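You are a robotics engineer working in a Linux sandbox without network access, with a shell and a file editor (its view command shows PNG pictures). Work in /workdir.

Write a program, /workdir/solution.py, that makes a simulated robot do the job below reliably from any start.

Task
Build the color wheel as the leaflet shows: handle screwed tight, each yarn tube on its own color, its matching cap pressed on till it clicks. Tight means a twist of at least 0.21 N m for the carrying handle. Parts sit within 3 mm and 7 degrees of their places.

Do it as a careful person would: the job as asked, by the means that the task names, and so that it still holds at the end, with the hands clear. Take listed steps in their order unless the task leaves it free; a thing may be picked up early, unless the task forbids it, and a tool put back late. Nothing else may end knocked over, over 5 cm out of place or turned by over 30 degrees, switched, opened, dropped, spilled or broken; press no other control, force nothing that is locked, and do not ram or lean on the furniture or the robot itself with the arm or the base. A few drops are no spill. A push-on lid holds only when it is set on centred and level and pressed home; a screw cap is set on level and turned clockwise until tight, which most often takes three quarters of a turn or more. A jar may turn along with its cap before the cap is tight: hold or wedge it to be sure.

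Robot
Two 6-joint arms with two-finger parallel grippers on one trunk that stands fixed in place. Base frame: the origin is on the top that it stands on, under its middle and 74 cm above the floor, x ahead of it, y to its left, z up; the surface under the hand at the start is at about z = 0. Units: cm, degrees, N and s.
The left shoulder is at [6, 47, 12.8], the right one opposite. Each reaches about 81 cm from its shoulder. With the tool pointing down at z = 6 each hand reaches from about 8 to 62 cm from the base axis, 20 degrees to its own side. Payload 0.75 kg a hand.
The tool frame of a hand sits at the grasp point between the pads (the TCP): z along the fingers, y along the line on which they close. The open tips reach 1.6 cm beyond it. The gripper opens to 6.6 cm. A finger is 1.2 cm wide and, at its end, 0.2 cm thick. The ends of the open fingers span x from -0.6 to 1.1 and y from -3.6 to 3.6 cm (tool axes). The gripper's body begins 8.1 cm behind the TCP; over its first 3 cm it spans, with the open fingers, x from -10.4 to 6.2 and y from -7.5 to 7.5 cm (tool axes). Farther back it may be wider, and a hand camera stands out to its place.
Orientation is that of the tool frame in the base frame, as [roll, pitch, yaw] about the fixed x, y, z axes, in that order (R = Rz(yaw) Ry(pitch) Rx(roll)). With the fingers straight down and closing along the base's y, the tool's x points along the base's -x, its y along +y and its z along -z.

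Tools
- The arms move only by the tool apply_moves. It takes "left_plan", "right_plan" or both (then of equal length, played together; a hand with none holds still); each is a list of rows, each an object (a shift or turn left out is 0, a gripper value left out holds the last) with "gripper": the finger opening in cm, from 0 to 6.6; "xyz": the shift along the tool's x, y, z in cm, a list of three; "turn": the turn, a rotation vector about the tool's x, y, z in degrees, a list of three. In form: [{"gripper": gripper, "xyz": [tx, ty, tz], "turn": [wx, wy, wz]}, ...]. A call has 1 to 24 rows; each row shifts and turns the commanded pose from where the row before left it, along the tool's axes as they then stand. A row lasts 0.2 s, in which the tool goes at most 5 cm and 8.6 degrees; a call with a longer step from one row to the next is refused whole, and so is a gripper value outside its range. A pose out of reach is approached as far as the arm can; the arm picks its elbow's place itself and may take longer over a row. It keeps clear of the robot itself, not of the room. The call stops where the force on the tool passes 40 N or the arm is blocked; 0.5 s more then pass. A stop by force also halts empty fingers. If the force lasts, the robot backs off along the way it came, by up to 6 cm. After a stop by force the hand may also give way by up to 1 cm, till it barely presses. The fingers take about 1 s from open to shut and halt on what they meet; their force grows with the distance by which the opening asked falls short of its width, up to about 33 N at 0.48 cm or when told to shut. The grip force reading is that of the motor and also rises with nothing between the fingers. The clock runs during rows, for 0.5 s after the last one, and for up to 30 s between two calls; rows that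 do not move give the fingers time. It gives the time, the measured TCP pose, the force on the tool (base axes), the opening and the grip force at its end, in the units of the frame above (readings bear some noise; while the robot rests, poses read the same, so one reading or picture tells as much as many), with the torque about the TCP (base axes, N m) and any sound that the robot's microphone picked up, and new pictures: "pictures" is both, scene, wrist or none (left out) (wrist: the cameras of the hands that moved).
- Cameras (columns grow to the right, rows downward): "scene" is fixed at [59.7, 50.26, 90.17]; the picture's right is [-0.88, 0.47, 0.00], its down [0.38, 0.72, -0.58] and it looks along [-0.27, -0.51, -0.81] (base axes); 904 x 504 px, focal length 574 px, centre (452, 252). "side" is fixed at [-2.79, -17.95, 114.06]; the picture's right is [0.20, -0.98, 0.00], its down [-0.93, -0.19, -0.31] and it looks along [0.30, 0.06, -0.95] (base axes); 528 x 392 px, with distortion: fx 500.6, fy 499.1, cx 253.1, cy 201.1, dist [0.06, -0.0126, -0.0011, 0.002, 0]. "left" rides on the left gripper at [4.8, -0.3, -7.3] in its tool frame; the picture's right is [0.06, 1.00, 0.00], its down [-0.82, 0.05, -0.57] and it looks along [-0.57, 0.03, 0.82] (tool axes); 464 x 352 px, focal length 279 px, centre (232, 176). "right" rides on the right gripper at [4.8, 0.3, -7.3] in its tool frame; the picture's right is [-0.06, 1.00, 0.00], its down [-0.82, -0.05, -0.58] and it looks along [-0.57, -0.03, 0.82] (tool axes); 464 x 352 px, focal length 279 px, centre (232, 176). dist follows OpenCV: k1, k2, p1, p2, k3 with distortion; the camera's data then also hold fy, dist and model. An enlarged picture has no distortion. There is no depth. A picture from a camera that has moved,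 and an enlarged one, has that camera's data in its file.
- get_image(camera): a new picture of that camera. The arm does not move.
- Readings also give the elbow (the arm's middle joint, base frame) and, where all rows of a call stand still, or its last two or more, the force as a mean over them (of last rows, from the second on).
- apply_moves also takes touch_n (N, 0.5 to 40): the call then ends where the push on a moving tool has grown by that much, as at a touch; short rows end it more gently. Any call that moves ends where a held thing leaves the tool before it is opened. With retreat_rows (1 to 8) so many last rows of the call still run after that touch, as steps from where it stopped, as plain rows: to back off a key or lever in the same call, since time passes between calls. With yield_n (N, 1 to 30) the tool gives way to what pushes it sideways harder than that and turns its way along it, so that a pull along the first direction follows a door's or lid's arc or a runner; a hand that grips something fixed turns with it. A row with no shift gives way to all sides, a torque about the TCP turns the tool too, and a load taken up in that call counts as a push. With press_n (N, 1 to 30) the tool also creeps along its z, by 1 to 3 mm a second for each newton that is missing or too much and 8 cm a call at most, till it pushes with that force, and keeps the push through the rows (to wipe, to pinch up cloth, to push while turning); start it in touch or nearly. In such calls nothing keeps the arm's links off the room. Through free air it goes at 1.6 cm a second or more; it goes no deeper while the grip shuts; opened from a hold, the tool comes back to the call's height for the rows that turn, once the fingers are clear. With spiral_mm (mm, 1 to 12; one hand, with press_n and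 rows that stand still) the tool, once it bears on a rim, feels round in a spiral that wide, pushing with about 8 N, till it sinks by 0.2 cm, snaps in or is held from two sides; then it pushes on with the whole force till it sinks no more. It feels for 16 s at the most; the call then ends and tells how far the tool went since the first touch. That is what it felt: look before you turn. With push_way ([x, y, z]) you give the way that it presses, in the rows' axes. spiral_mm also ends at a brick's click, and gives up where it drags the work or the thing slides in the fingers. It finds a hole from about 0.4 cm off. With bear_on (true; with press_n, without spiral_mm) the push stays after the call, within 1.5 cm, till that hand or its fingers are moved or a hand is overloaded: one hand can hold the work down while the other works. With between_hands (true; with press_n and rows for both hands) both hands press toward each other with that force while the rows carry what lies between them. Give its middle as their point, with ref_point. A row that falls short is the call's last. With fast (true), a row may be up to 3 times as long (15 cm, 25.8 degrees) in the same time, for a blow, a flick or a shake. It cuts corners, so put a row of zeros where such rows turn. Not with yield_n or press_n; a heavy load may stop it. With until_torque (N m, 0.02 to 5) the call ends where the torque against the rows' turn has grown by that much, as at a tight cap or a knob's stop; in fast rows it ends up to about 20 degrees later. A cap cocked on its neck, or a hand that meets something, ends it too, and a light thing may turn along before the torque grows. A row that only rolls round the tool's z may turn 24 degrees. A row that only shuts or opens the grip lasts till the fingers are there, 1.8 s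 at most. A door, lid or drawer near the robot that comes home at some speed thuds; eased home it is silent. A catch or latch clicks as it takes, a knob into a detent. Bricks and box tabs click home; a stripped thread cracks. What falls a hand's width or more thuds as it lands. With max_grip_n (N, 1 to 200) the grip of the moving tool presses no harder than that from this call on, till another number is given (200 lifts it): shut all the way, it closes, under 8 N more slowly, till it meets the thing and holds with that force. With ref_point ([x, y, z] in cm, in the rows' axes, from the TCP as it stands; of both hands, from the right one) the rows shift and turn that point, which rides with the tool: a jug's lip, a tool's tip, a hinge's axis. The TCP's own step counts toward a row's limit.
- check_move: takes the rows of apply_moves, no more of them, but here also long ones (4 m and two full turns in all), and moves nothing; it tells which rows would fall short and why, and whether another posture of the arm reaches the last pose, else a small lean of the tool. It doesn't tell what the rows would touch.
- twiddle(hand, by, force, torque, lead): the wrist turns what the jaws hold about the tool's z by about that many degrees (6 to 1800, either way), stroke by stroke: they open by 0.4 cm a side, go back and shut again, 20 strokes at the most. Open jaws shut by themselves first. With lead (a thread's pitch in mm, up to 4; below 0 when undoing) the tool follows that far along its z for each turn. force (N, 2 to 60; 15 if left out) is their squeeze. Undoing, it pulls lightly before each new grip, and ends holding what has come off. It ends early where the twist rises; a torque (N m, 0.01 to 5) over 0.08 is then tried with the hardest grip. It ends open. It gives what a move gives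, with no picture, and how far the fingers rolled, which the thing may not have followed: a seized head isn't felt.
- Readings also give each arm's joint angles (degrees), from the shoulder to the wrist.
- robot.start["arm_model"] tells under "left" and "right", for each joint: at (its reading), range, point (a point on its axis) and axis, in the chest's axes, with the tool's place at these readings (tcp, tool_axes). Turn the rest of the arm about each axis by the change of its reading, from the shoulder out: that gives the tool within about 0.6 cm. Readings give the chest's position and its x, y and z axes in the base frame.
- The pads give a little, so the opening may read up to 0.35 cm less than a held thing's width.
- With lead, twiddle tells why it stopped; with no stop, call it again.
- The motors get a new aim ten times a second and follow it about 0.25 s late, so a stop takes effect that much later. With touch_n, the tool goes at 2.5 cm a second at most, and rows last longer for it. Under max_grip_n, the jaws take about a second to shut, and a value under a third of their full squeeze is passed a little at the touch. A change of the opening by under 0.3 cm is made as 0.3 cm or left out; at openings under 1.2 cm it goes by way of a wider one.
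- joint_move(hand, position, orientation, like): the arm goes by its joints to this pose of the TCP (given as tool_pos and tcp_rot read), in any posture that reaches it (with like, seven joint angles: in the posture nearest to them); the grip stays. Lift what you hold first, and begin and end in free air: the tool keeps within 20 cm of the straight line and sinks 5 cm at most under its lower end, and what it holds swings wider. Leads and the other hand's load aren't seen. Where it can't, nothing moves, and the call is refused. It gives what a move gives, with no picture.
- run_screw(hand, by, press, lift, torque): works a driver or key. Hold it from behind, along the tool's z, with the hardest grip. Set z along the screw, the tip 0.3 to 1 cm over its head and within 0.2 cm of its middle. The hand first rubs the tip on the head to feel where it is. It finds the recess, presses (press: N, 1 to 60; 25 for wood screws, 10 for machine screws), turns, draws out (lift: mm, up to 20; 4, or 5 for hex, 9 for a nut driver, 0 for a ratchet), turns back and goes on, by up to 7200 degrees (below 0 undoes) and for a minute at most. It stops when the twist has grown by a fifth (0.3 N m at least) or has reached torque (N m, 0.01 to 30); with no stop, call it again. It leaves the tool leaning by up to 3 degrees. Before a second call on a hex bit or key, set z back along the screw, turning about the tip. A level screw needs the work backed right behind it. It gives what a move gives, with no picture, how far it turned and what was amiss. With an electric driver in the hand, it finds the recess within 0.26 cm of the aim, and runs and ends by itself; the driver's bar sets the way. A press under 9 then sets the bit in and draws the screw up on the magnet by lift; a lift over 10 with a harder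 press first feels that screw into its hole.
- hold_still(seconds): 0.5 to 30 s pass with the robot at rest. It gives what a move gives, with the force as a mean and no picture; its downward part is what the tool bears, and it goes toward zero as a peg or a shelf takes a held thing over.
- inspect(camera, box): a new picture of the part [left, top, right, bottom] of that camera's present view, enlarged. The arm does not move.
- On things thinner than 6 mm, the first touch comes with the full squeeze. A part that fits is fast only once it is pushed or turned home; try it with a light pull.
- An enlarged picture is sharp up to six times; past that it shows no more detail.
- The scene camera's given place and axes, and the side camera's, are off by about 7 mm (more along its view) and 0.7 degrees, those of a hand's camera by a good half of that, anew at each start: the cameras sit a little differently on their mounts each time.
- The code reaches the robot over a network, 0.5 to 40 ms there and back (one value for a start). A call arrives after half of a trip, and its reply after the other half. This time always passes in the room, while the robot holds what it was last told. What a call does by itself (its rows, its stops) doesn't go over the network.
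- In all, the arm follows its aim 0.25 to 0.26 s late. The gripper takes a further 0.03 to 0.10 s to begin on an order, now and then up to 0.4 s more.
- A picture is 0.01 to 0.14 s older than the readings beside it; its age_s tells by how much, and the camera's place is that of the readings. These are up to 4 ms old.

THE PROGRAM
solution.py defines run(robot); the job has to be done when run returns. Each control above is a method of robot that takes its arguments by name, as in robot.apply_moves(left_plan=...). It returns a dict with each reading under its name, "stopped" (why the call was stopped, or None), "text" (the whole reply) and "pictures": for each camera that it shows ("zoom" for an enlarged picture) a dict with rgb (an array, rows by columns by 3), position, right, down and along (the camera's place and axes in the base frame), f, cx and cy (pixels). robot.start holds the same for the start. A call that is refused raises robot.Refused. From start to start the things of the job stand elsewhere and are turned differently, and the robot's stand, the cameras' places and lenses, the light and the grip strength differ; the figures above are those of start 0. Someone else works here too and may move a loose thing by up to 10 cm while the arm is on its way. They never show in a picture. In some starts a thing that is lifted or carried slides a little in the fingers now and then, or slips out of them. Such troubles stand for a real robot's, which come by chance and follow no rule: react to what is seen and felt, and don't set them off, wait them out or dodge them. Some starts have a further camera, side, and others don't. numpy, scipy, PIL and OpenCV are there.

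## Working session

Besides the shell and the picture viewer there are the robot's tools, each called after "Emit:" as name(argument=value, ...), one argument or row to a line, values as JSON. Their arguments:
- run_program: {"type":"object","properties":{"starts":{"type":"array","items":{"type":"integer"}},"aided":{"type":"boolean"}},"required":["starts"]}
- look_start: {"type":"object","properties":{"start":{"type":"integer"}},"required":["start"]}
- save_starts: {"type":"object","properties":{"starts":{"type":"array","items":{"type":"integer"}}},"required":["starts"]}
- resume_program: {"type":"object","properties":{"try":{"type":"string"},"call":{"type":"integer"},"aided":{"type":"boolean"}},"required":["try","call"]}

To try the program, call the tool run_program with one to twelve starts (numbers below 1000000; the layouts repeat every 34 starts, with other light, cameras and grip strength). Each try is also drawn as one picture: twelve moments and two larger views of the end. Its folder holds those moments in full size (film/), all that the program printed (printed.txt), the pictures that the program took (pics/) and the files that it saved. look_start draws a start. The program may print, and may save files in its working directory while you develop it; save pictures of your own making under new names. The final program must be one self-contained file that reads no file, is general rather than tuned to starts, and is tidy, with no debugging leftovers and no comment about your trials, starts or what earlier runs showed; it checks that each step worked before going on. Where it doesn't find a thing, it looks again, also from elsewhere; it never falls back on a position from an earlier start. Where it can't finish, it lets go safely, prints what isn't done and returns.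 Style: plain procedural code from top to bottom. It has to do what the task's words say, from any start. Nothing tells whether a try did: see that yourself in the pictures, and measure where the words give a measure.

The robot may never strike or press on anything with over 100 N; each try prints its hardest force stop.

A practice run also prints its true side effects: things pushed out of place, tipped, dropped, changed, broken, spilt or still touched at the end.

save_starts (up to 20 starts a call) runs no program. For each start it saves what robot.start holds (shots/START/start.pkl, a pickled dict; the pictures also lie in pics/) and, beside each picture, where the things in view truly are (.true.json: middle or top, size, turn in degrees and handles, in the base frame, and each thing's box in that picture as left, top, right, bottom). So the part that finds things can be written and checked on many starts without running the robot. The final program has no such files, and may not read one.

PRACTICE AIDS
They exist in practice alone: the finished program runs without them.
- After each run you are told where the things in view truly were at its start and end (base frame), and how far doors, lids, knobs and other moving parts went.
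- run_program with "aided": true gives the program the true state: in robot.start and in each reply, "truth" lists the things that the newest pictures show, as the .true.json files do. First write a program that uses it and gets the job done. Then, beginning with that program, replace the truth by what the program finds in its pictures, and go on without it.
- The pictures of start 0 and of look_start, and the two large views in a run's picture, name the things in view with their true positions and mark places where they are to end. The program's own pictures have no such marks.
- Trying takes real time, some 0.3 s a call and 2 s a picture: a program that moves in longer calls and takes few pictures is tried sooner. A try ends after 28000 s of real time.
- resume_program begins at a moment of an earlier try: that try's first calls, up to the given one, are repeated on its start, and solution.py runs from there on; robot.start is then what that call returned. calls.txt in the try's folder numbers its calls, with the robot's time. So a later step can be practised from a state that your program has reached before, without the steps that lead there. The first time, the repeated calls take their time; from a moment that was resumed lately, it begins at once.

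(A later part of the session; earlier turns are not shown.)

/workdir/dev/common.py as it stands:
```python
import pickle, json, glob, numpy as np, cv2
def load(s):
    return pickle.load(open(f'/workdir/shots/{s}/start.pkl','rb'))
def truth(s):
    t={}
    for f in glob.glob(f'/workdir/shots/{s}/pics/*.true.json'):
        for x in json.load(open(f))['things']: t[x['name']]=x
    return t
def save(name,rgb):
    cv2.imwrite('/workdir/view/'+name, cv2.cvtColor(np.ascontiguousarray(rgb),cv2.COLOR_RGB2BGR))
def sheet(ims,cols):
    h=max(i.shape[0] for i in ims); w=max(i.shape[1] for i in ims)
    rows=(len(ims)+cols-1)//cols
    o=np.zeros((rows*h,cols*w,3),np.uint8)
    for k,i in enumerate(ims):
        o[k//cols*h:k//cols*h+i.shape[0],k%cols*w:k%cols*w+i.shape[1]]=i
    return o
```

```bash
cd /workdir; ls -R runs/003_start4 | head -60; head -c 1500 runs/003_start4/printed.txt; cat runs/003_start4/calls.txt
```

```text
runs/003_start4:
base.png
calls.txt
film
film.png
leaf.png
leaf1.png
leaf2.png
leaf3.png
leaf4.png
pics
plate.png
printed.txt
small.png
solution.py
tubes.png
tubes2.png

runs/003_start4/film:
00_0s.png
01_0s.png
02_0s.png
03_0s.png
04_0s.png
05_0s.png
06_0s.png
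07_0s.png
08_0s.png
09_0s.png
10_0s.png
11_0s.png

runs/003_start4/pics:
000_left.json
000_left.png
000_right.json
000_right.png
000_scene.json
000_scene.png
000_side.json
000_side.png
001_zoom.json
001_zoom.png
002_zoom.json
002_zoom.png
003_zoom.json
003_zoom.png
004_zoom.json
004_zoom.png
005_zoom.json
005_zoom.png
006_zoom.json
006_zoom.png
007_zoom.json
007_zoom.png
008_zoom.json
008_zoom.png
009_zoom.json
009_zoom.png
010_zoom.json
['Refused', 'start']
dict_keys(['stopped', 'text', '1.94 times; it has an f, cx and cy of its own', 'truth', 'pictures']) 1.94 times; it has an f, cx and cy of its own
leaf {'position': array([-14.74, -41.24,  96.25]), 'right': array([ 0.6652, -0.7466,  0.    ]), 'down': array([-0.622 , -0.5542, -0.5531]), 'along': array([ 0.413 ,  0.368 , -0.8331]), 'f': 1098.4, 'cx': 233.0, 'cy': 449.7, 'age_s': 0.108, 'rgb': (504, 904, 3)}
leaf1 {'position': array([-14.74, -41.24,  96.25]), 'right': array([ 0.6652, -0.7466,  0.    ]), 'down': array([-0.622 , -0.5542, -0.5531]), 'along': array([ 0.413 ,  0.368 , -0.8331]), 'f': 2855.8, 'cx': 84.1, 'cy': 1068.5, 'age_s': 0.071, 'rgb': (504, 904, 3)}
leaf2 {'position': array([-14.74, -41.24,  96.25]), 'right': array([ 0.6652, -0.7466,  0.    ]), 'down': array([-0.622 , -0.5542, -0.5531]), 'along': array([ 0.413 ,  0.368 , -0.8331]), 'f': 2596.2, 'cx': -340.7, 'cy': 788.1, 'age_s': 0.111, 'rgb': (504, 904, 3)}
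leaf3 {'position': array([-14.74, -41.24,  96.25]), 'right': array([ 0.6652, -0.7466,  0.    ]), 'down': array([-0.622 , -0.5542, -0.5531]), 'along': array([ 0.413 ,  0.368 , -0.8331]), 'f': 2855.8, 'cx': 134.5, 'cy': 766.1, 'age_s': 0.075, 'rgb': (504, 904, 3)}
leaf4 {'position': array([-14.74, -41.24,  96.25]), 'right': array([ 0.6652, -0.7466,  0.    ]), 'down': array([-0.622 , -0.5542, -0.5531]), 'along': array([ 0.413 ,  0.368 , -0.8331]), 'f': 2596.2, 'cx': 140.4, 'cy': 513.2, 'age_s': 0.105, 'rgb': (504, 904, 3)}
base {'position':1 0.0 s inspect
2 0.1 s inspect
3 0.1 s inspect
4 0.1 s inspect
5 0.2 s inspect
6 0.2 s inspect
7 0.2 s inspect
8 0.3 s inspect
9 0.3 s inspect
10 0.4 s inspect
```

View /workdir/runs/003_start4/film.png

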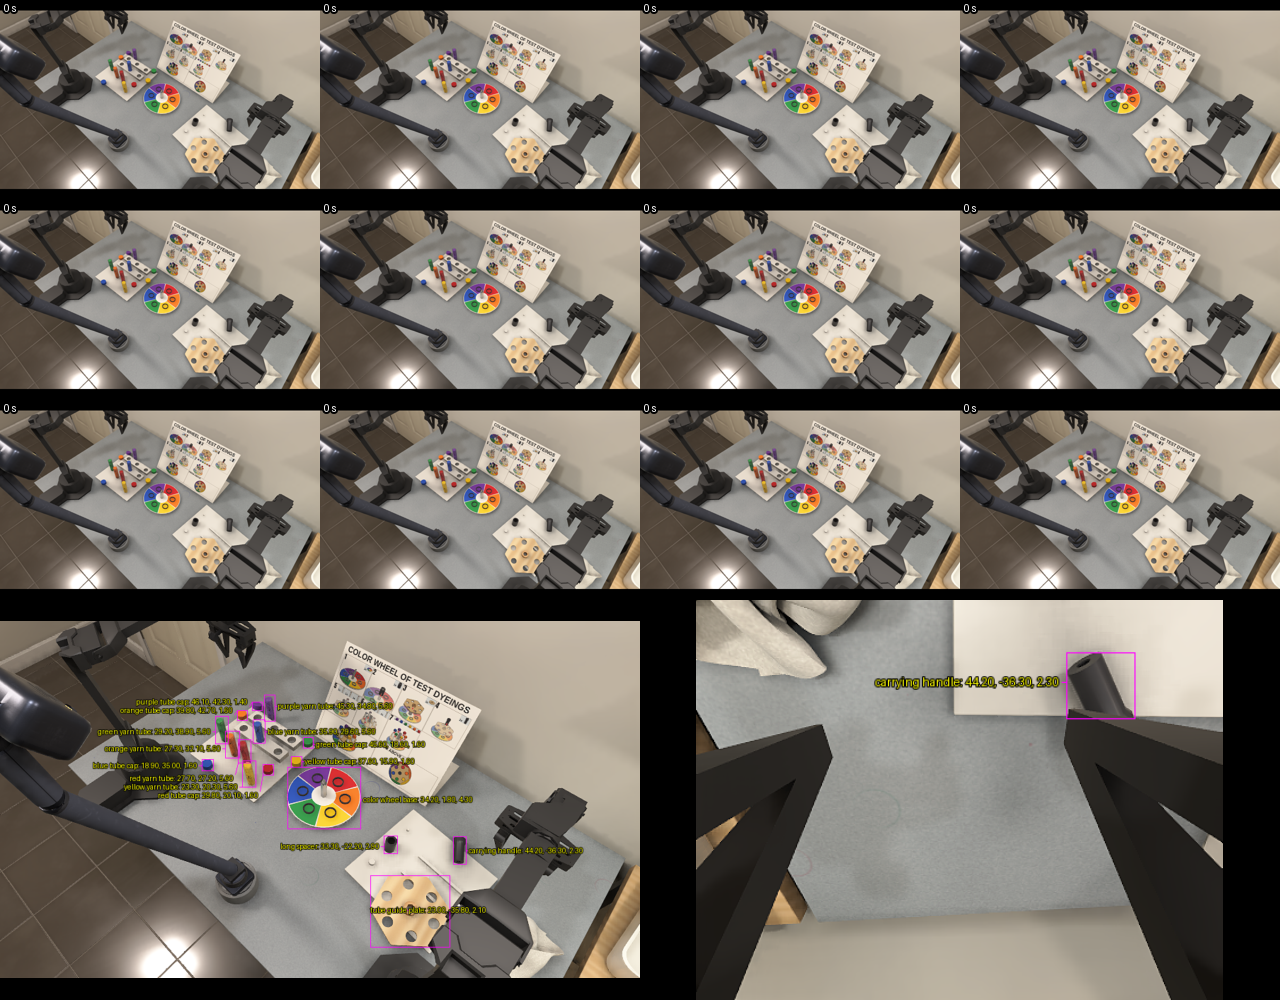

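View /workdir/runs/003_start4/leaf1.png

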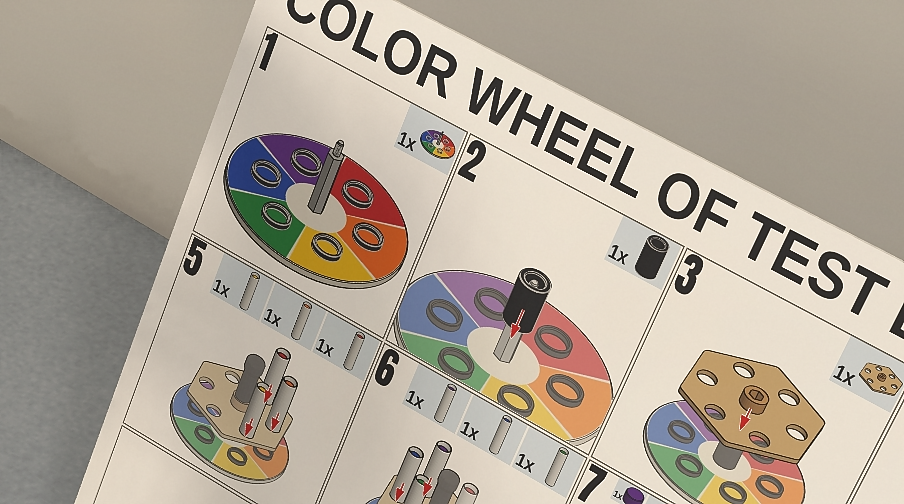

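View /workdir/runs/003_start4/leaf2.png

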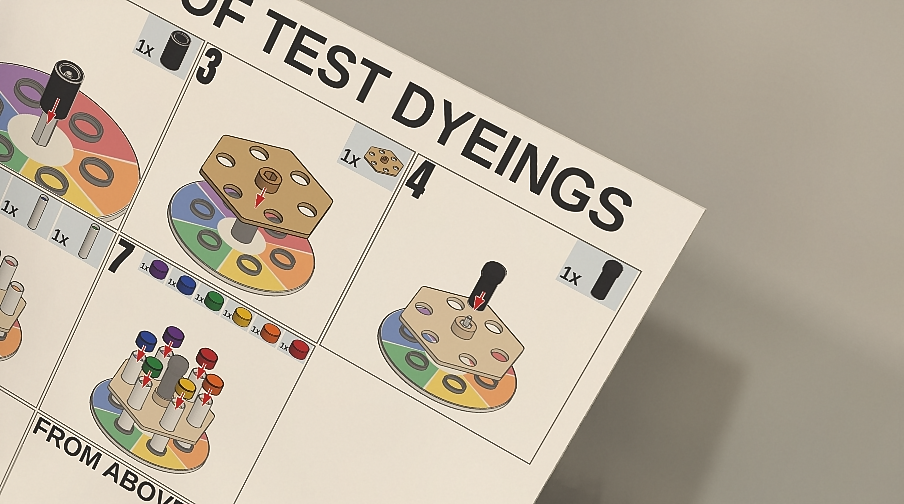

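View /workdir/runs/003_start4/leaf4.png

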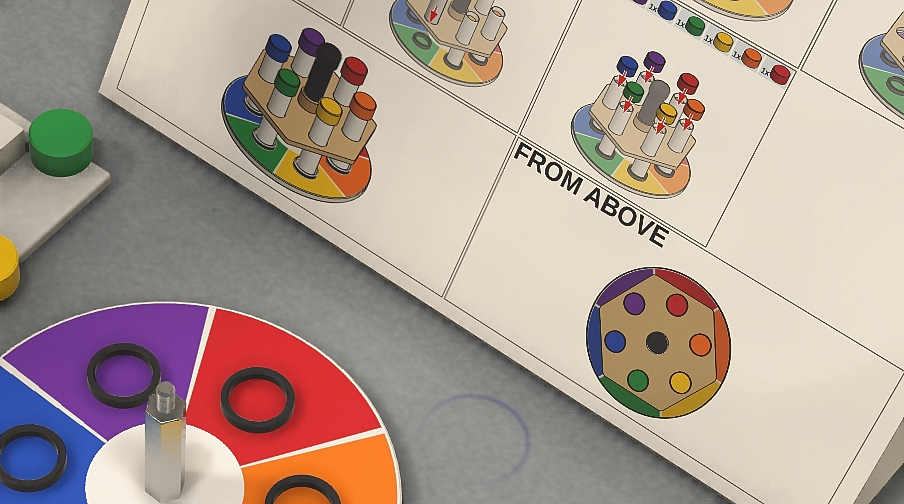

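View /workdir/runs/003_start4/base.png

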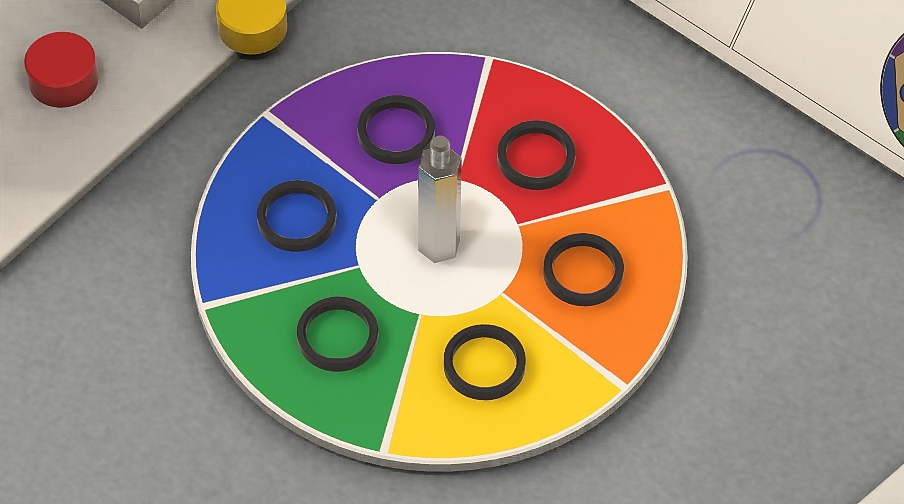

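View /workdir/runs/003_start4/plate.png

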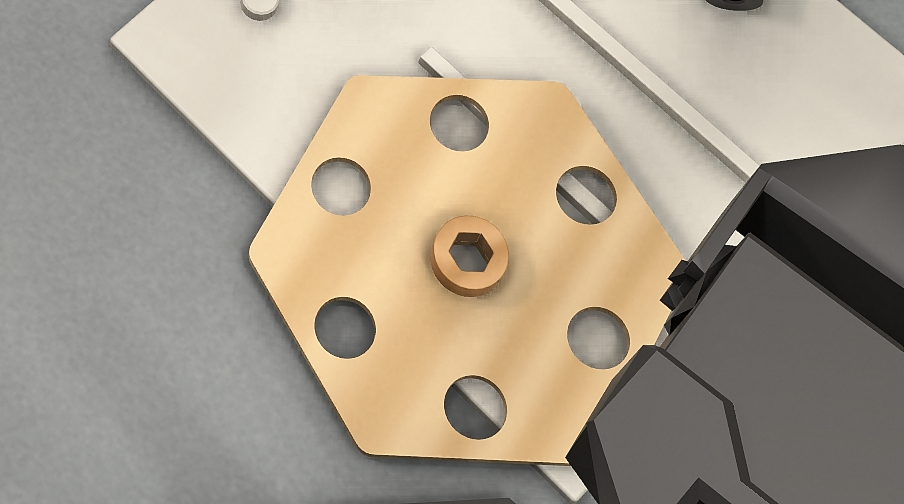

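View /workdir/runs/003_start4/small.png

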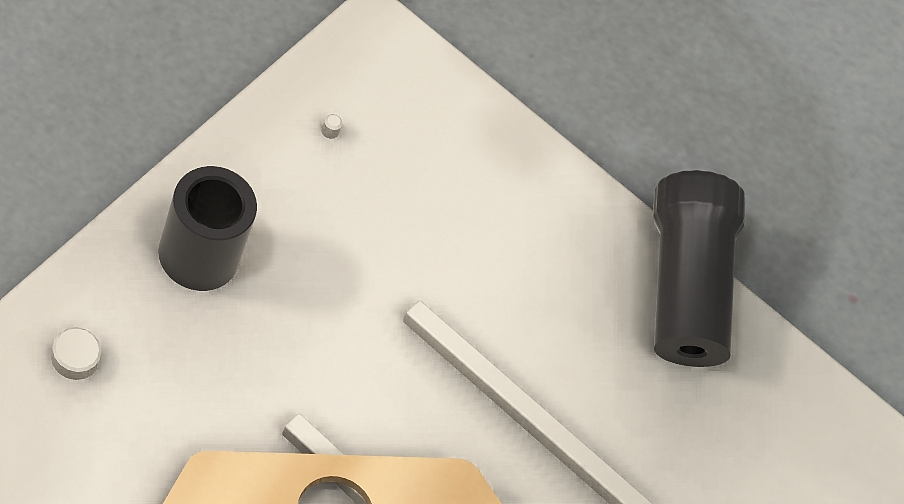

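View /workdir/runs/003_start4/tubes2.png

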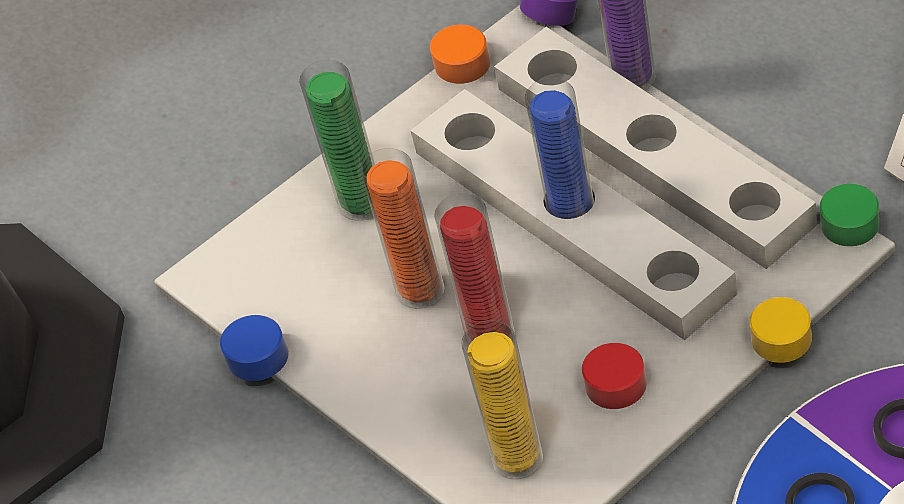

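```bash
cd /workdir; cat > solution.py <<'E'
import numpy as np, cv2, time, os, sys
from scipy.spatial.transform import Rotation as Rot
def run(robot):
    print(os.getcwd(), os.cpu_count(), sys.version, os.path.exists('/workdir/dev/common.py'))
    def mv(rows,h='right',**k):
        t=time.time()
        r=robot.apply_moves(**{h+'_plan':rows},**k)
        print(rows[0],len(rows),k,'->',r['time_s'],r[h+'_tool_pos'],r[h+'_tcp_rot'],r[h+'_contact_force'],r[h+'_wrist_torque'],r[h+'_gripper_width'],r[h+'_joint angles'],r['stopped'],round(time.time()-t,2))
        return r
    print(robot.start['right_tool_pos'],robot.start['right_tcp_rot'])
    r=mv([{}]); print(r['text']); print(list(r.keys()))
    mv([{}]*3)
    for i in range(8): mv([{'xyz':[0.1,0,0]}])
    for i in range(8): mv([{'xyz':[-0.1,0,0]}])
    for i in range(6): mv([{'xyz':[0,0.1,0]}])
    for i in range(6): mv([{'xyz':[0,-0.1,0]}])
    for i in range(6): mv([{'xyz':[0,0,0.1]}])
    for i in range(6): mv([{'xyz':[0,0,-0.1]}])
    mv([{'xyz':[0,2,0]}]*10); mv([{}]*3)
    mv([{'xyz':[0,-2,0]}]*10); mv([{}]*3)
    mv([{'xyz':[0,0,2]}]*4); mv([{}]*3)
    mv([{'xyz':[0,0,-2]}]*4); mv([{}]*3)
    for i in range(4): mv([{'turn':[0,0,1]}])
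    for i in range(4): mv([{'turn':[0,0,-1]}])
    for i in range(4): mv([{'turn':[0,1,0]}])
    for i in range(4): mv([{'turn':[0,-1,0]}])
    r=mv([{}],pictures='wrist'); print(list(r['pictures']))
    t=time.time(); r=robot.get_image(camera='right'); print(time.time()-t, r['text'], list(r))
    t=time.time(); r=robot.inspect(camera='right',box=[116,88,348,264]); print(time.time()-t, r['text'], {k:(v if k!='rgb' else v.shape) for k,v in r['pictures']['zoom'].items()})
    print(robot.check_move(right_plan=[{'xyz':[0,50,0]}])['text'])
    print(robot.hold_still(seconds=1)['text'])
    t=time.time(); a=np.random.rand(1000,1000); [a@a for i in range(5)]; print('cpu',time.time()-t)
E
```

```text
(no output)
```

Emit:
run_program(
  starts=[4],
)

```text
start 4: the program ran to its end; ended at 57 s after 71 calls; force stops 0; side effects: none; picture: runs/004_start4/film.png
truly, at the start (base frame, cm): color wheel base middle [34.2, 1.8, 4.3], turned -91.0 degrees; long spacer middle [33.3, -22.2, 2.9], turned -34.0 degrees; tube guide plate middle [23.0, -35.8, 2.1], turned 9.0 degrees; red yarn tube middle [27.7, 27.2, 5.6], turned -82.0 degrees; orange yarn tube middle [27.3, 32.1, 5.6], turned -105.0 degrees; yellow yarn tube middle [23.3, 20.3, 5.6], turned 142.0 degrees; green yarn tube middle [29.2, 38.9, 5.6], turned -119.0 degrees; blue yarn tube middle [35.9, 29.6, 5.6], turned -88.0 degrees; purple yarn tube middle [45.3, 34.8, 5.6], turned 18.0 degrees; carrying handle middle [44.2, -36.3, 2.3], turned -150.0 degrees; red tube cap middle [29.8, 20.1, 1.6], turned -150.0 degrees; orange tube cap middle [39.8, 42.7, 1.6], turned 149.0 degrees; yellow tube cap middle [37.6, 15.9, 1.6], turned -15.0 degrees; green tube cap middle [45.6, 18.6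, 1.6], turned 110.0 degrees; blue tube cap middle [18.9, 35.0, 1.6], turned -55.0 degrees; purple tube cap middle [46.1, 42.3, 1.4], turned 132.0 degrees
truly, at the end (base frame, cm): color wheel base middle [34.2, 1.8, 4.3], turned -91.0 degrees; long spacer middle [33.3, -22.2, 2.9], turned -34.0 degrees; tube guide plate middle [23.0, -35.8, 2.1], turned 9.0 degrees; red yarn tube middle [27.7, 27.2, 5.6], turned -82.0 degrees; orange yarn tube middle [27.3, 32.1, 5.6], turned -105.0 degrees; yellow yarn tube middle [23.3, 20.3, 5.6], turned 142.0 degrees; green yarn tube middle [29.2, 38.9, 5.6], turned -119.0 degrees; blue yarn tube middle [35.9, 29.6, 5.6], turned -88.0 degrees; purple yarn tube middle [45.3, 34.8, 5.6], turned 18.0 degrees; carrying handle middle [44.2, -36.3, 2.3], turned -150.0 degrees; red tube cap middle [29.8, 20.1, 1.6], turned -150.0 degrees; orange tube cap middle [39.8, 42.7, 1.6], turned 149.0 degrees; yellow tube cap middle [37.6, 15.9, 1.6], turned -15.0 degrees; green tube cap middle [45.6, 18.6, 1.6], turned 110.0 degrees; blue tube cap middle [18.9, 35.0, 1.6], turned -55.0 degrees; purple tube cap middle [46.1, 42.3, 1.4], turned 132.0 degrees
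2, -2.0, 0.0, 97.7, -0.1, 88.6, 0.0] None 0.87
{'turn': [0, 1, 0]} 1 {} -> 51.6 [39.27, -46.93, 20.2] [-179.9, -4.9, -179.8] [-5.9, 0.3, -3.0] [0.05, -0.07, -0.04] 6.6 [0.2, -1.6, 0.0, 97.1, -0.1, 89.5, 0.0] None 0.96
{'turn': [0, -1, 0]} 1 {} -> 52.3 [39.47, -46.93, 20.17] [-179.9, -4.4, -179.8] [2.3, -0.7, 1.4] [0.05, 0.11, -0.04] 6.6 [0.2, -1.5, 0.0, 97.0, -0.1, 89.0, -0.1] None 1.02
{'turn': [0, -1, 0]} 1 {} -> 53.0 [39.75, -46.97, 20.14] [-179.8, -3.6, -179.8] [7.1, 0.2, 1.7] [0.03, 0.11, 0.0] 6.6 [0.2, -1.5, 0.0, 97.0, -0.2, 88.1, -0.1] None 1.02
{'turn': [0, -1, 0]} 1 {} -> 53.8 [39.71, -46.93, 20.04] [-179.9, -2.5, -179.8] [7.0, -0.2, 2.3] [-0.02, 0.1, -0.08] 6.6 [0.2, -2.3, 0.0, 98.0, -0.1, 86.8, -0.1] None 1.53
{'turn': [0, -1, 0]} 1 {} -> 54.6 [39.64, -46.92, 20.1] [180.0, -1.4, -179.8] [7.0, 0.8, 1.7] [-0.07, 0.03, -0.01] 6.6 [0.2, -3.2, 0.0, 99.0, 0.0, 85.6, -0.1] None 0.96
{} 1 {'pictures': 'wrist'} -> 55.3 [39.62, -46.94, 20.09] [-179.9, -1.4, -179.8] [6.0, 0.3, 1.6] [0.07, 0.04, -0.01] 6.6 [0.2, -3.2, 0.0, 99.0, -0.1, 85.6, -0.1] None 1.45
['right']
0.5484042167663574 taken ['stopped', 'text', 'taken', 'pictures']
0.5389988422393799 2.00 times; it has an f, cx and cy of its own {'position': array([ 35.03, -46.66,  27.41]), 'right': array([ 5.570e-02,  9.984e-01, -3.000e-04]), 'down': array([ 0.8306, -0.0462,  0.5548]), 'along': array([ 0.5539, -0.0311, -0.832 ]), 'f': 558.7, 'cx': 232.0, 'cy': 176.0, 'age_s': 0.052, 'rgb': (352, 464, 3)}
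right hand would fall short: row 1 (row 1: the arm is stretched; short by 7.9 cm and 0.0 degrees; no clear posture reaches the last pose from here; it does with the tool turned by [21.0, -21.0, 0.0] degrees about the base axes)
time_s: 56.9
left_tool_pos: [36.7, 34.88, 30.09]
left_tcp_rot: [179.5, -1.0, 179.9]
left_contact_force: [-1.1, -0.5, 0.4]
left_mean force: [0.04, 0.14, -0.07]
left_wrist_torque: [0.04, -0.02, 0.01]
left_gripper_width: 6.6
left_grip_force: 0.0
left_joint angles: [21.6, -3.3, 0.0, 79.9, 0.0, 104.6, 21.4]
left_elbow: [9.91, 45.41, 43.1]
right_tool_pos: [39.6, -46.94, 20.08]
right_tcp_rot: [-179.9, -1.4, -179.8]
right_contact_force: [5.7, -0.8, 1.3]
right_mean force: [5.95, 0.08, 1.79]
right_wrist_torque: [0.03, 0.07, -0.02]
right_gripper_width: 6.6
right_grip_force: 0.1
right_joint angles: [0.2, -3.2, 0.0, 99.0, -0.1, 85.6, -0.1]
right_elbow: [10.3, -47.0, 43.13]
chest position: [-0.01, 0.01, 12.81]
chest axes: [[1.0, 0.0, 0.0], [0.0, 1.0, 0.0], [0.0, 0.0, 1.0]]
cpu 0.14878225326538086
```

```bash
cd /workdir; cat $(ls -d runs/* | tail -1)/printed.txt
```

```text
/workdir/runs/004_start4 2 3.13.15 (main, Aug  5 2026, 12:25:43) [GCC 15.3.0] True
[39.46, -47.02, 20.22] [-179.9, -1.1, -179.8]
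{} 1 {} -> 0.7 [39.45, -46.96, 20.22] [179.9, -1.1, -179.8] [-0.6, 1.1, -0.6] [-0.08, -0.01, -0.03] 6.6 [0.0, -3.7, 0.0, 99.3, 0.1, 85.5, -0.3] None 0.76
time_s: 0.7
left_tool_pos: [36.68, 34.88, 30.06]
left_tcp_rot: [179.5, -1.0, 179.9]
left_contact_force: [0.3, 1.6, -0.8]
left_mean force: [-0.65, 0.03, -0.81]
left_wrist_torque: [0.01, -0.06, 0.0]
left_gripper_width: 6.6
left_grip_force: 0.1
left_joint angles: [21.6, -3.3, 0.0, 80.0, -0.1, 104.5, 21.4]
left_elbow: [9.89, 45.5, 43.09]
right_tool_pos: [39.45, -46.96, 20.22]
right_tcp_rot: [179.9, -1.1, -179.8]
right_contact_force: [-0.6, 1.1, -0.6]
right_mean force: [-0.09, 0.37, -0.11]
right_wrist_torque: [-0.08, -0.01, -0.03]
right_gripper_width: 6.6
right_grip_force: 0.0
right_joint angles: [0.0, -3.7, 0.0, 99.3, 0.1, 85.5, -0.3]
right_elbow: [10.02, -46.99, 43.1]
right joints allow a turn about the tool's z of: [170.0, -170.0]
chest position: [-0.01, 0.01, 12.81]
chest axes: [[1.0, 0.0, 0.0], [0.0, 1.0, 0.0], [0.0, 0.0, 1.0]]
['stopped', 'text', 'time_s', 'left_tool_pos', 'left_tcp_rot', 'left_contact_force', 'left_mean force', 'left_wrist_torque', 'left_gripper_width', 'left_grip_force', 'left_joint angles', 'left_elbow', 'right_tool_pos', 'right_tcp_rot', 'right_contact_force', 'right_mean force', 'right_wrist_torque', 'right_gripper_width', 'right_grip_force', 'right_joint angles', 'right_elbow', "right joints allow a turn about the tool's z of", 'chest position', 'chest axes', 'pictures']
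{} 3 {} -> 1.9 [39.45, -46.97, 20.22] [179.9, -1.1, -179.8] [-0.5, -0.1, -0.9] [-0.04, -0.01, -0.02] 6.6 [0.0, -3.7, 0.0, 99.3, 0.1, 85.5, -0.3] None 1.06
{'xyz': [0.1, 0, 0]} 1 {} -> 2.6 [39.45, -46.97, 20.22] [179.9, -1.1, -179.8] [1.1, 1.1, 0.4] [-0.04, -0.04, -0.08] 6.6 [0.0, -3.7, 0.0, 99.3, 0.1, 85.5, -0.3] None 0.83
{'xyz': [0.1, 0, 0]} 1 {} -> 3.3 [39.44, -46.97, 20.2] [179.9, -1.2, -179.8] [5.0, 0.3, 2.4] [-0.04, 0.02, -0.06] 6.6 [0.0, -3.7, 0.0, 99.4, 0.1, 85.5, -0.3] None 0.89
{'xyz': [0.1, 0, 0]} 1 {} -> 4.0 [39.43, -46.97, 20.19] [179.9, -1.2, -179.8] [5.1, 0.7, 2.1] [-0.04, 0.04, -0.02] 6.6 [0.0, -3.7, 0.0, 99.4, 0.1, 85.5, -0.3] None 0.87
{'xyz': [0.1, 0, 0]} 1 {} -> 4.8 [39.32, -46.97, 20.04] [179.9, -1.4, -179.8] [7.0, 0.3, 1.9] [0.02, 0.09, 0.03] 6.6 [0.0, -3.8, 0.0, 99.7, 0.1, 85.5, -0.3] None 0.65
{'xyz': [0.1, 0, 0]} 1 {} -> 5.5 [39.18, -47.0, 20.09] [-180.0, -1.4, -179.8] [6.7, -0.5, 1.9] [0.07, 0.07, 0.0] 6.6 [0.0, -4.1, 0.0, 100.0, 0.0, 85.5, -0.3] None 0.89
{'xyz': [0.1, 0, 0]} 1 {} -> 6.2 [39.13, -46.99, 20.02] [-180.0, -1.4, -179.8] [7.9, -0.1, 1.0] [0.02, 0.06, 0.01] 6.6 [0.0, -4.1, 0.0, 100.2, 0.0, 85.4, -0.3] None 1.51
{'xyz': [0.1, 0, 0]} 1 {} -> 6.9 [38.97, -46.99, 20.13] [-180.0, -1.2, -179.8] [7.1, 0.3, 1.6] [0.04, 0.03, -0.01] 6.6 [0.0, -4.5, 0.0, 100.4, 0.0, 85.4, -0.3] None 0.83
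{'xyz': [0.1, 0, 0]} 1 {} -> 7.6 [38.89, -46.98, 20.08] [-180.0, -1.3, -179.8] [7.5, -0.1, 1.9] [0.05, 0.07, 0.05] 6.6 [0.0, -4.6, 0.0, 100.6, 0.0, 85.4, -0.3] None 0.87
{'xyz': [-0.1, 0, 0]} 1 {} -> 8.4 [38.88, -46.98, 20.07] [-180.0, -1.3, -179.8] [6.1, 0.8, 1.8] [0.04, 0.08, 0.0] 6.6 [0.0, -4.6, 0.0, 100.6, 0.0, 85.4, -0.3] None 0.73
{'xyz': [-0.1, 0, 0]} 1 {} -> 9.1 [38.88, -46.98, 20.07] [-180.0, -1.3, -179.8] [1.7, 0.2, -1.1] [0.04, -0.01, 0.01] 6.6 [0.0, -4.6, 0.0, 100.6, 0.0, 85.4, -0.3] None 0.84
{'xyz': [-0.1, 0, 0]} 1 {} -> 9.8 [38.88, -46.98, 20.08] [-180.0, -1.3, -179.8] [0.0, 1.4, 0.3] [0.07, 0.09, -0.06] 6.6 [0.0, -4.6, 0.0, 100.6, 0.0, 85.4, -0.3] None 0.86
{'xyz': [-0.1, 0, 0]} 1 {} -> 10.5 [38.88, -46.98, 20.08] [-180.0, -1.3, -179.8] [-4.8, -0.5, -2.1] [0.04, 0.04, -0.02] 6.6 [0.0, -4.6, 0.0, 100.6, 0.0, 85.4, -0.3] None 0.86
{'xyz': [-0.1, 0, 0]} 1 {} -> 11.2 [38.89, -46.99, 20.09] [-180.0, -1.3, -179.8] [-5.4, 0.0, -3.2] [0.09, 0.03, -0.02] 6.6 [0.0, -4.6, 0.0, 100.6, 0.0, 85.4, -0.3] None 1.63
{'xyz': [-0.1, 0, 0]} 1 {} -> 12.0 [39.02, -47.0, 20.14] [180.0, -1.2, -179.8] [-6.5, 1.2, -3.0] [0.02, -0.04, 0.01] 6.6 [0.0, -4.5, 0.0, 100.3, 0.0, 85.4, -0.3] None 0.93
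{'xyz': [-0.1, 0, 0]} 1 {} -> 12.7 [39.04, -47.0, 20.16] [180.0, -1.2, -179.8] [-6.1, 1.0, -3.3] [0.03, -0.11, 0.0] 6.6 [0.0, -4.4, 0.0, 100.3, 0.0, 85.4, -0.3] None 0.8
{'xyz': [-0.1, 0, 0]} 1 {} -> 13.4 [39.2, -46.98, 20.17] [180.0, -1.1, -179.8] [-6.2, 0.3, -3.2] [0.0, -0.09, -0.03] 6.6 [0.0, -4.2, 0.0, 99.9, 0.0, 85.4, -0.3] None 0.87
{'xyz': [0, 0.1, 0]} 1 {} -> 14.2 [39.22, -46.98, 20.19] [180.0, -1.1, -179.8] [-5.7, -0.1, -3.5] [0.08, -0.06, 0.07] 6.6 [0.0, -4.1, 0.0, 99.8, 0.0, 85.5, -0.3] None 0.93
{'xyz': [0, 0.1, 0]} 1 {} -> 14.9 [39.23, -46.95, 20.2] [180.0, -1.1, -179.9] [-5.3, -1.0, -3.7] [0.03, -0.09, 0.08] 6.6 [0.1, -4.1, 0.0, 99.8, 0.0, 85.5, -0.1] None 0.79
{'xyz': [0, 0.1, 0]} 1 {} -> 15.6 [39.26, -46.88, 20.19] [180.0, -1.1, -179.9] [-2.4, -0.7, -0.6] [0.04, 0.08, 0.06] 6.6 [0.2, -4.1, 0.0, 99.8, 0.0, 85.5, 0.0] None 0.84
{'xyz': [0, 0.1, 0]} 1 {} -> 16.3 [39.27, -46.83, 20.23] [180.0, -1.1, -179.8] [-3.8, -1.1, -0.8] [0.05, 0.05, 0.04] 6.6 [0.3, -4.1, 0.0, 99.7, 0.0, 85.5, 0.1] None 1.51
{'xyz': [0, 0.1, 0]} 1 {} -> 17.0 [39.27, -46.67, 20.24] [180.0, -1.1, -179.8] [-4.4, -1.2, -1.5] [0.09, 0.02, 0.08] 6.6 [0.6, -4.1, 0.0, 99.7, 0.0, 85.5, 0.3] None 1.0
{'xyz': [0, 0.1, 0]} 1 {} -> 17.8 [39.28, -46.66, 20.25] [180.0, -1.1, -179.8] [-4.5, -1.3, -1.1] [0.01, 0.03, 0.07] 6.6 [0.6, -4.1, 0.0, 99.7, 0.0, 85.5, 0.4] None 0.93
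{'xyz': [0, -0.1, 0]} 1 {} -> 18.5 [39.29, -46.65, 20.25] [180.0, -1.1, -179.8] [-5.1, -0.8, -1.0] [0.03, -0.01, 0.06] 6.6 [0.6, -4.1, 0.0, 99.7, 0.0, 85.5, 0.4] None 0.85
{'xyz': [0, -0.1, 0]} 1 {} -> 19.2 [39.3, -46.65, 20.26] [180.0, -1.1, -179.8] [-4.3, 0.9, -2.3] [0.06, 0.0, 0.03] 6.6 [0.6, -4.1, 0.0, 99.7, 0.0, 85.5, 0.4] None 0.88
{'xyz': [0, -0.1, 0]} 1 {} -> 19.9 [39.31, -46.65, 20.26] [180.0, -1.0, -179.8] [-4.4, -0.3, -2.1] [0.01, -0.02, -0.06] 6.6 [0.6, -4.1, 0.0, 99.7, 0.0, 85.5, 0.4] None 1.0
{'xyz': [0, -0.1, 0]} 1 {} -> 20.6 [39.31, -46.65, 20.27] [180.0, -1.0, -179.8] [-3.3, 0.3, -1.0] [0.02, -0.01, -0.09] 6.6 [0.6, -4.1, 0.0, 99.6, 0.0, 85.5, 0.4] None 0.96
{'xyz': [0, -0.1, 0]} 1 {} -> 21.4 [39.32, -46.69, 20.28] [180.0, -1.0, -179.7] [-3.9, 1.3, -0.9] [0.02, -0.01, -0.05] 6.6 [0.5, -4.0, 0.0, 99.6, 0.0, 85.5, 0.2] None 1.4
{'xyz': [0, -0.1, 0]} 1 {} -> 22.1 [39.33, -46.81, 20.26] [180.0, -1.0, -179.7] [-3.4, 0.5, -1.5] [0.04, -0.03, -0.05] 6.6 [0.3, -4.0, 0.0, 99.6, 0.0, 85.5, 0.0] None 0.97
{'xyz': [0, 0, 0.1]} 1 {} -> 22.8 [39.34, -46.84, 20.26] [180.0, -1.0, -179.7] [-3.2, 0.9, -1.4] [0.05, 0.1, -0.08] 6.6 [0.3, -4.0, 0.0, 99.6, 0.0, 85.5, 0.0] None 0.98
{'xyz': [0, 0, 0.1]} 1 {} -> 23.5 [39.44, -46.83, 20.27] [-180.0, -0.7, -179.7] [-0.4, 1.3, 2.2] [0.0, 0.09, -0.05] 6.6 [0.3, -4.0, 0.0, 99.6, 0.0, 85.1, -0.1] None 0.73
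{'xyz': [0, 0, 0.1]} 1 {} -> 24.3 [39.46, -46.84, 20.26] [-180.0, -0.6, -179.7] [0.2, 0.6, 1.6] [0.03, 0.1, -0.06] 6.6 [0.3, -4.0, 0.0, 99.6, 0.0, 85.1, -0.1] None 0.78
{'xyz': [0, 0, 0.1]} 1 {} -> 25.0 [39.53, -46.83, 20.24] [-180.0, -0.4, -179.7] [2.0, 0.5, 2.4] [0.05, 0.07, -0.06] 6.6 [0.3, -4.0, 0.0, 99.6, 0.0, 84.9, -0.1] None 0.68
{'xyz': [0, 0, 0.1]} 1 {} -> 25.7 [39.61, -46.85, 20.16] [180.0, -0.3, -179.7] [0.7, 0.8, 2.3] [0.02, 0.1, -0.05] 6.6 [0.3, -3.9, 0.0, 99.7, 0.0, 84.6, -0.1] None 0.55
{'xyz': [0, 0, 0.1]} 1 {} -> 26.4 [39.56, -46.85, 19.99] [-180.0, -0.5, -179.7] [1.5, 0.3, 1.7] [0.02, 0.08, -0.04] 6.6 [0.3, -3.9, 0.0, 99.9, 0.0, 84.5, -0.1] None 1.05
{'xyz': [0, 0, -0.1]} 1 {} -> 27.1 [39.56, -46.86, 19.98] [-180.0, -0.5, -179.7] [0.5, 0.9, 3.3] [0.01, 0.12, -0.06] 6.6 [0.3, -3.9, 0.0, 100.0, 0.0, 84.5, -0.1] None 0.57
{'xyz': [0, 0, -0.1]} 1 {} -> 27.9 [39.54, -46.87, 19.97] [-180.0, -0.5, -179.7] [0.0, 1.3, 0.7] [0.02, -0.06, -0.08] 6.6 [0.2, -3.9, 0.0, 100.0, 0.0, 84.5, -0.1] None 0.62
{'xyz': [0, 0, -0.1]} 1 {} -> 28.6 [39.48, -46.87, 19.98] [180.0, -0.7, -179.7] [-2.6, 0.2, -1.6] [0.0, -0.06, -0.06] 6.6 [0.2, -3.9, 0.0, 100.0, 0.0, 84.7, -0.1] None 0.6
{'xyz': [0, 0, -0.1]} 1 {} -> 29.3 [39.42, -46.87, 19.98] [-180.0, -0.9, -179.7] [-2.4, 0.9, -0.3] [0.03, -0.07, -0.01] 6.6 [0.2, -3.9, 0.0, 100.0, 0.0, 84.9, -0.1] None 0.84
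{'xyz': [0, 0, -0.1]} 1 {} -> 30.0 [39.36, -46.88, 19.99] [-180.0, -1.1, -179.7] [-3.8, 0.6, -1.5] [0.02, -0.11, -0.02] 6.6 [0.2, -3.9, 0.0, 100.0, 0.0, 85.1, -0.1] None 0.6
{'xyz': [0, 0, -0.1]} 1 {} -> 30.8 [39.28, -46.87, 19.99] [-180.0, -1.3, -179.7] [-3.4, 1.2, -3.4] [0.02, -0.09, -0.04] 6.6 [0.2, -3.9, 0.0, 99.9, 0.0, 85.3, -0.1] None 0.9
{'xyz': [0, 2, 0]} 10 {} -> 33.3 [39.23, -27.34, 20.19] [-179.4, -1.1, -179.7] [-5.0, -3.1, -3.1] [0.06, -0.06, 0.06] 6.6 [30.6, 6.0, 0.0, 87.5, 0.1, 87.7, 30.3] None 3.09
{} 3 {} -> 34.4 [39.25, -27.33, 20.21] [-179.4, -1.0, -179.7] [-5.3, -3.9, -3.3] [0.08, -0.05, 0.06] 6.6 [30.6, 6.1, 0.0, 87.4, 0.1, 87.7, 30.3] None 0.92
{'xyz': [0, -2, 0]} 10 {} -> 36.9 [39.67, -46.77, 20.0] [-179.8, -1.4, -179.9] [6.4, 1.0, 1.6] [-0.04, 0.09, -0.08] 6.6 [0.5, -3.1, 0.0, 99.0, -0.2, 85.5, 0.3] None 1.89
{} 3 {} -> 38.0 [39.66, -46.77, 20.0] [-179.9, -1.4, -179.7] [5.5, 0.7, 1.9] [-0.06, 0.05, -0.06] 6.6 [0.5, -3.1, 0.0, 99.1, -0.1, 85.5, 0.2] None 1.57
{'xyz': [0, 0, 2]} 4 {} -> 39.4 [39.48, -46.92, 12.68] [-179.9, -0.4, -179.7] [0.3, 0.2, 3.4] [-0.05, 0.09, -0.04] 6.6 [0.2, -1.0, 0.0, 111.0, -0.1, 70.4, -0.1] None 1.31
{} 3 {} -> 40.5 [39.5, -46.91, 12.61] [-179.9, -0.3, -179.7] [0.0, 0.9, 2.9] [-0.05, 0.1, -0.03] 6.6 [0.2, -0.9, 0.0, 111.0, -0.1, 70.3, -0.1] None 1.21
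{'xyz': [0, 0, -2]} 4 {} -> 41.8 [39.41, -46.91, 19.61] [-179.9, -2.1, -179.7] [0.4, 0.6, -3.7] [-0.03, -0.06, 0.01] 6.6 [0.2, -3.1, 0.0, 99.8, -0.1, 85.4, -0.1] None 1.56
{} 3 {} -> 42.9 [39.41, -46.92, 19.68] [-179.9, -2.0, -179.7] [-0.4, 0.2, -3.6] [-0.05, -0.08, -0.03] 6.6 [0.2, -3.1, 0.0, 99.7, -0.1, 85.5, -0.1] None 1.22
{'turn': [0, 0, 1]} 1 {} -> 43.6 [39.39, -46.94, 19.73] [-179.8, -2.0, 179.6] [1.7, -0.3, -2.1] [0.03, 0.0, 0.08] 6.6 [0.2, -3.2, 0.0, 99.7, -0.2, 85.6, 0.5] None 1.73
{'turn': [0, 0, 1]} 1 {} -> 44.4 [39.41, -46.95, 19.74] [-179.7, -2.0, 178.6] [0.2, 0.0, -3.9] [0.04, -0.07, 0.06] 6.6 [0.2, -3.2, 0.0, 99.6, -0.2, 85.6, 1.6] None 0.97
{'turn': [0, 0, 1]} 1 {} -> 45.1 [39.39, -46.92, 19.77] [-179.8, -2.0, 177.6] [1.4, -0.5, -1.0] [0.06, 0.09, 0.06] 6.6 [0.2, -3.2, 0.0, 99.6, -0.1, 85.7, 2.6] None 0.95
{'turn': [0, 0, 1]} 1 {} -> 45.8 [39.39, -46.94, 19.79] [-179.7, -2.0, 177.0] [0.9, 1.2, -1.5] [0.11, 0.11, 0.1] 6.6 [0.2, -3.2, 0.0, 99.6, -0.1, 85.7, 3.2] None 0.91
{'turn': [0, 0, -1]} 1 {} -> 46.5 [39.43, -46.94, 19.8] [-179.7, -1.8, 177.0] [3.0, -0.2, -0.5] [0.06, 0.06, -0.04] 6.6 [0.2, -3.2, 0.0, 99.6, -0.2, 85.5, 3.2] None 0.98
{'turn': [0, 0, -1]} 1 {} -> 47.3 [39.43, -46.91, 19.81] [-179.8, -1.8, 178.1] [0.7, 0.3, -1.9] [-0.01, -0.01, -0.06] 6.6 [0.2, -3.2, 0.0, 99.6, -0.1, 85.5, 2.1] None 0.86
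{'turn': [0, 0, -1]} 1 {} -> 48.0 [39.44, -46.86, 19.83] [-180.0, -1.8, 179.1] [-0.4, 1.1, -1.3] [-0.05, -0.03, -0.1] 6.6 [0.2, -3.2, 0.0, 99.6, 0.0, 85.5, 1.0] None 0.83
{'turn': [0, 0, -1]} 1 {} -> 48.7 [39.41, -46.89, 19.84] [-179.9, -1.9, -179.8] [1.4, 0.4, -0.7] [0.06, 0.1, -0.07] 6.6 [0.2, -3.3, 0.0, 99.5, -0.1, 85.6, 0.0] None 1.67
{'turn': [0, 1, 0]} 1 {} -> 49.4 [39.29, -46.93, 20.13] [-179.9, -2.3, -179.8] [-5.1, 0.8, -3.2] [0.05, -0.09, -0.01] 6.6 [0.2, -3.3, 0.0, 99.0, -0.1, 86.6, 0.0] None 0.98
{'turn': [0, 1, 0]} 1 {} -> 50.1 [39.27, -46.93, 20.19] [-179.9, -2.9, -179.8] [-5.3, 0.6, -3.1] [-0.02, -0.11, 0.0] 6.6 [0.2, -2.9, 0.0, 98.5, -0.1, 87.4, 0.0] None 0.93
{'turn': [0, 1, 0]} 1 {} -> 50.9 [39.27, -46.93, 20.14] [-179.9, -4.2, -179.8] [-6.0, 0.7, -4.3] [0.01, -0.11, -0.03] 6.6 [0.2, -2.0, 0.0, 97.7, -0.1, 88.6, 0.0] None 0.87
{'turn': [0, 1, 0]} 1 {} -> 51.6 [39.27, -46.93, 20.2] [-179.9, -4.9, -179.8] [-5.9, 0.3, -3.0] [0.05, -0.07, -0.04] 6.6 [0.2, -1.6, 0.0, 97.1, -0.1, 89.5, 0.0] None 0.96
{'turn': [0, -1, 0]} 1 {} -> 52.3 [39.47, -46.93, 20.17] [-179.9, -4.4, -179.8] [2.3, -0.7, 1.4] [0.05, 0.11, -0.04] 6.6 [0.2, -1.5, 0.0, 97.0, -0.1, 89.0, -0.1] None 1.02
{'turn': [0, -1, 0]} 1 {} -> 53.0 [39.75, -46.97, 20.14] [-179.8, -3.6, -179.8] [7.1, 0.2, 1.7] [0.03, 0.11, 0.0] 6.6 [0.2, -1.5, 0.0, 97.0, -0.2, 88.1, -0.1] None 1.02
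{'turn': [0, -1, 0]} 1 {} -> 53.8 [39.71, -46.93, 20.04] [-179.9, -2.5, -179.8] [7.0, -0.2, 2.3] [-0.02, 0.1, -0.08] 6.6 [0.2, -2.3, 0.0, 98.0, -0.1, 86.8, -0.1] None 1.53
{'turn': [0, -1, 0]} 1 {} -> 54.6 [39.64, -46.92, 20.1] [180.0, -1.4, -179.8] [7.0, 0.8, 1.7] [-0.07, 0.03, -0.01] 6.6 [0.2, -3.2, 0.0, 99.0, 0.0, 85.6, -0.1] None 0.96
{} 1 {'pictures': 'wrist'} -> 55.3 [39.62, -46.94, 20.09] [-179.9, -1.4, -179.8] [6.0, 0.3, 1.6] [0.07, 0.04, -0.01] 6.6 [0.2, -3.2, 0.0, 99.0, -0.1, 85.6, -0.1] None 1.45
['right']
0.5484042167663574 taken ['stopped', 'text', 'taken', 'pictures']
0.5389988422393799 2.00 times; it has an f, cx and cy of its own {'position': array([ 35.03, -46.66,  27.41]), 'right': array([ 5.570e-02,  9.984e-01, -3.000e-04]), 'down': array([ 0.8306, -0.0462,  0.5548]), 'along': array([ 0.5539, -0.0311, -0.832 ]), 'f': 558.7, 'cx': 232.0, 'cy': 176.0, 'age_s': 0.052, 'rgb': (352, 464, 3)}
right hand would fall short: row 1 (row 1: the arm is stretched; short by 7.9 cm and 0.0 degrees; no clear posture reaches the last pose from here; it does with the tool turned by [21.0, -21.0, 0.0] degrees about the base axes)
time_s: 56.9
left_tool_pos: [36.7, 34.88, 30.09]
left_tcp_rot: [179.5, -1.0, 179.9]
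left_contact_force: [-1.1, -0.5, 0.4]
left_mean force: [0.04, 0.14, -0.07]
left_wrist_torque: [0.04, -0.02, 0.01]
left_gripper_width: 6.6
left_grip_force: 0.0
left_joint angles: [21.6, -3.3, 0.0, 79.9, 0.0, 104.6, 21.4]
left_elbow: [9.91, 45.41, 43.1]
right_tool_pos: [39.6, -46.94, 20.08]
right_tcp_rot: [-179.9, -1.4, -179.8]
right_contact_force: [5.7, -0.8, 1.3]
right_mean force: [5.95, 0.08, 1.79]
right_wrist_torque: [0.03, 0.07, -0.02]
right_gripper_width: 6.6
right_grip_force: 0.1
right_joint angles: [0.2, -3.2, 0.0, 99.0, -0.1, 85.6, -0.1]
right_elbow: [10.3, -47.0, 43.13]
chest position: [-0.01, 0.01, 12.81]
chest axes: [[1.0, 0.0, 0.0], [0.0, 1.0, 0.0], [0.0, 0.0, 1.0]]
cpu 0.14878225326538086
```

```bash
cd /workdir/dev; cat >> common.py <<'E'
def loadpic(path):
    p=json.load(open(path+'.json')); p={k:(np.array(v,float) if isinstance(v,list) else v) for k,v in p.items()}
    p['rgb']=cv2.imread(path+'.png')[:,:,::-1].copy(); return p
def proj(p,X):
    d=np.asarray(X,float)-p['position']; z=d@p['along']
    return np.stack([p['cx']+p['f']*(d@p['right'])/z,p['cy']+p['f']*(d@p['down'])/z],-1)
def ray(p,uv):
    uv=np.asarray(uv,float); return p['along']+((uv[...,0:1]-p['cx'])*p['right']+(uv[...,1:2]-p['cy'])*p['down'])/p['f']
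def onz(p,uv,z):
    d=ray(p,uv); return p['position']+d*((z-p['position'][2])/d[...,2:3])
def ortho(p,c,z,half,res):
    n=int(2*half/res); g=(np.arange(n)+.5)*res-half
    X=np.stack([c[0]+g[None,:]+0*g[:,None],c[1]-g[:,None]+0*g[None,:],np.full((n,n),z)],-1)
    uv=proj(p,X).astype(np.float32)-0.5
    return cv2.remap(p['rgb'],uv[...,0],uv[...,1],cv2.INTER_CUBIC)
E
python3 -c "
from common import *
p=loadpic('../runs/003_start4/pics/006_zoom')
print(onz(p,[440,248],0.6), onz(p,[191,248],0.6), onz(p,[688,248],0.6))
c=onz(p,[439,249],0.6)
a=ortho(p,c,0.6,11,0.025)
p=loadpic('../runs/003_start4/pics/007_zoom')
c=onz(p,[469,266],1.7); print(c)
b=ortho(p,c,1.7,11,0.025)
for im in (a,b):
  for k in range(-10,11):
    cv2.line(im,(440+40*k,435),(440+40*k,445),(0,255,255),1); cv2.line(im,(435,440+40*k),(445,440+40*k),(0,255,255),1)
save('o.png',sheet([a,b],2))
"
```

```text
[34.39797487  1.0419565   0.6       ] [27.36199038  8.93892886  0.6       ] [41.40570239 -6.82330111  0.6       ]
[ 22.71959715 -36.736583     1.7       ]
```

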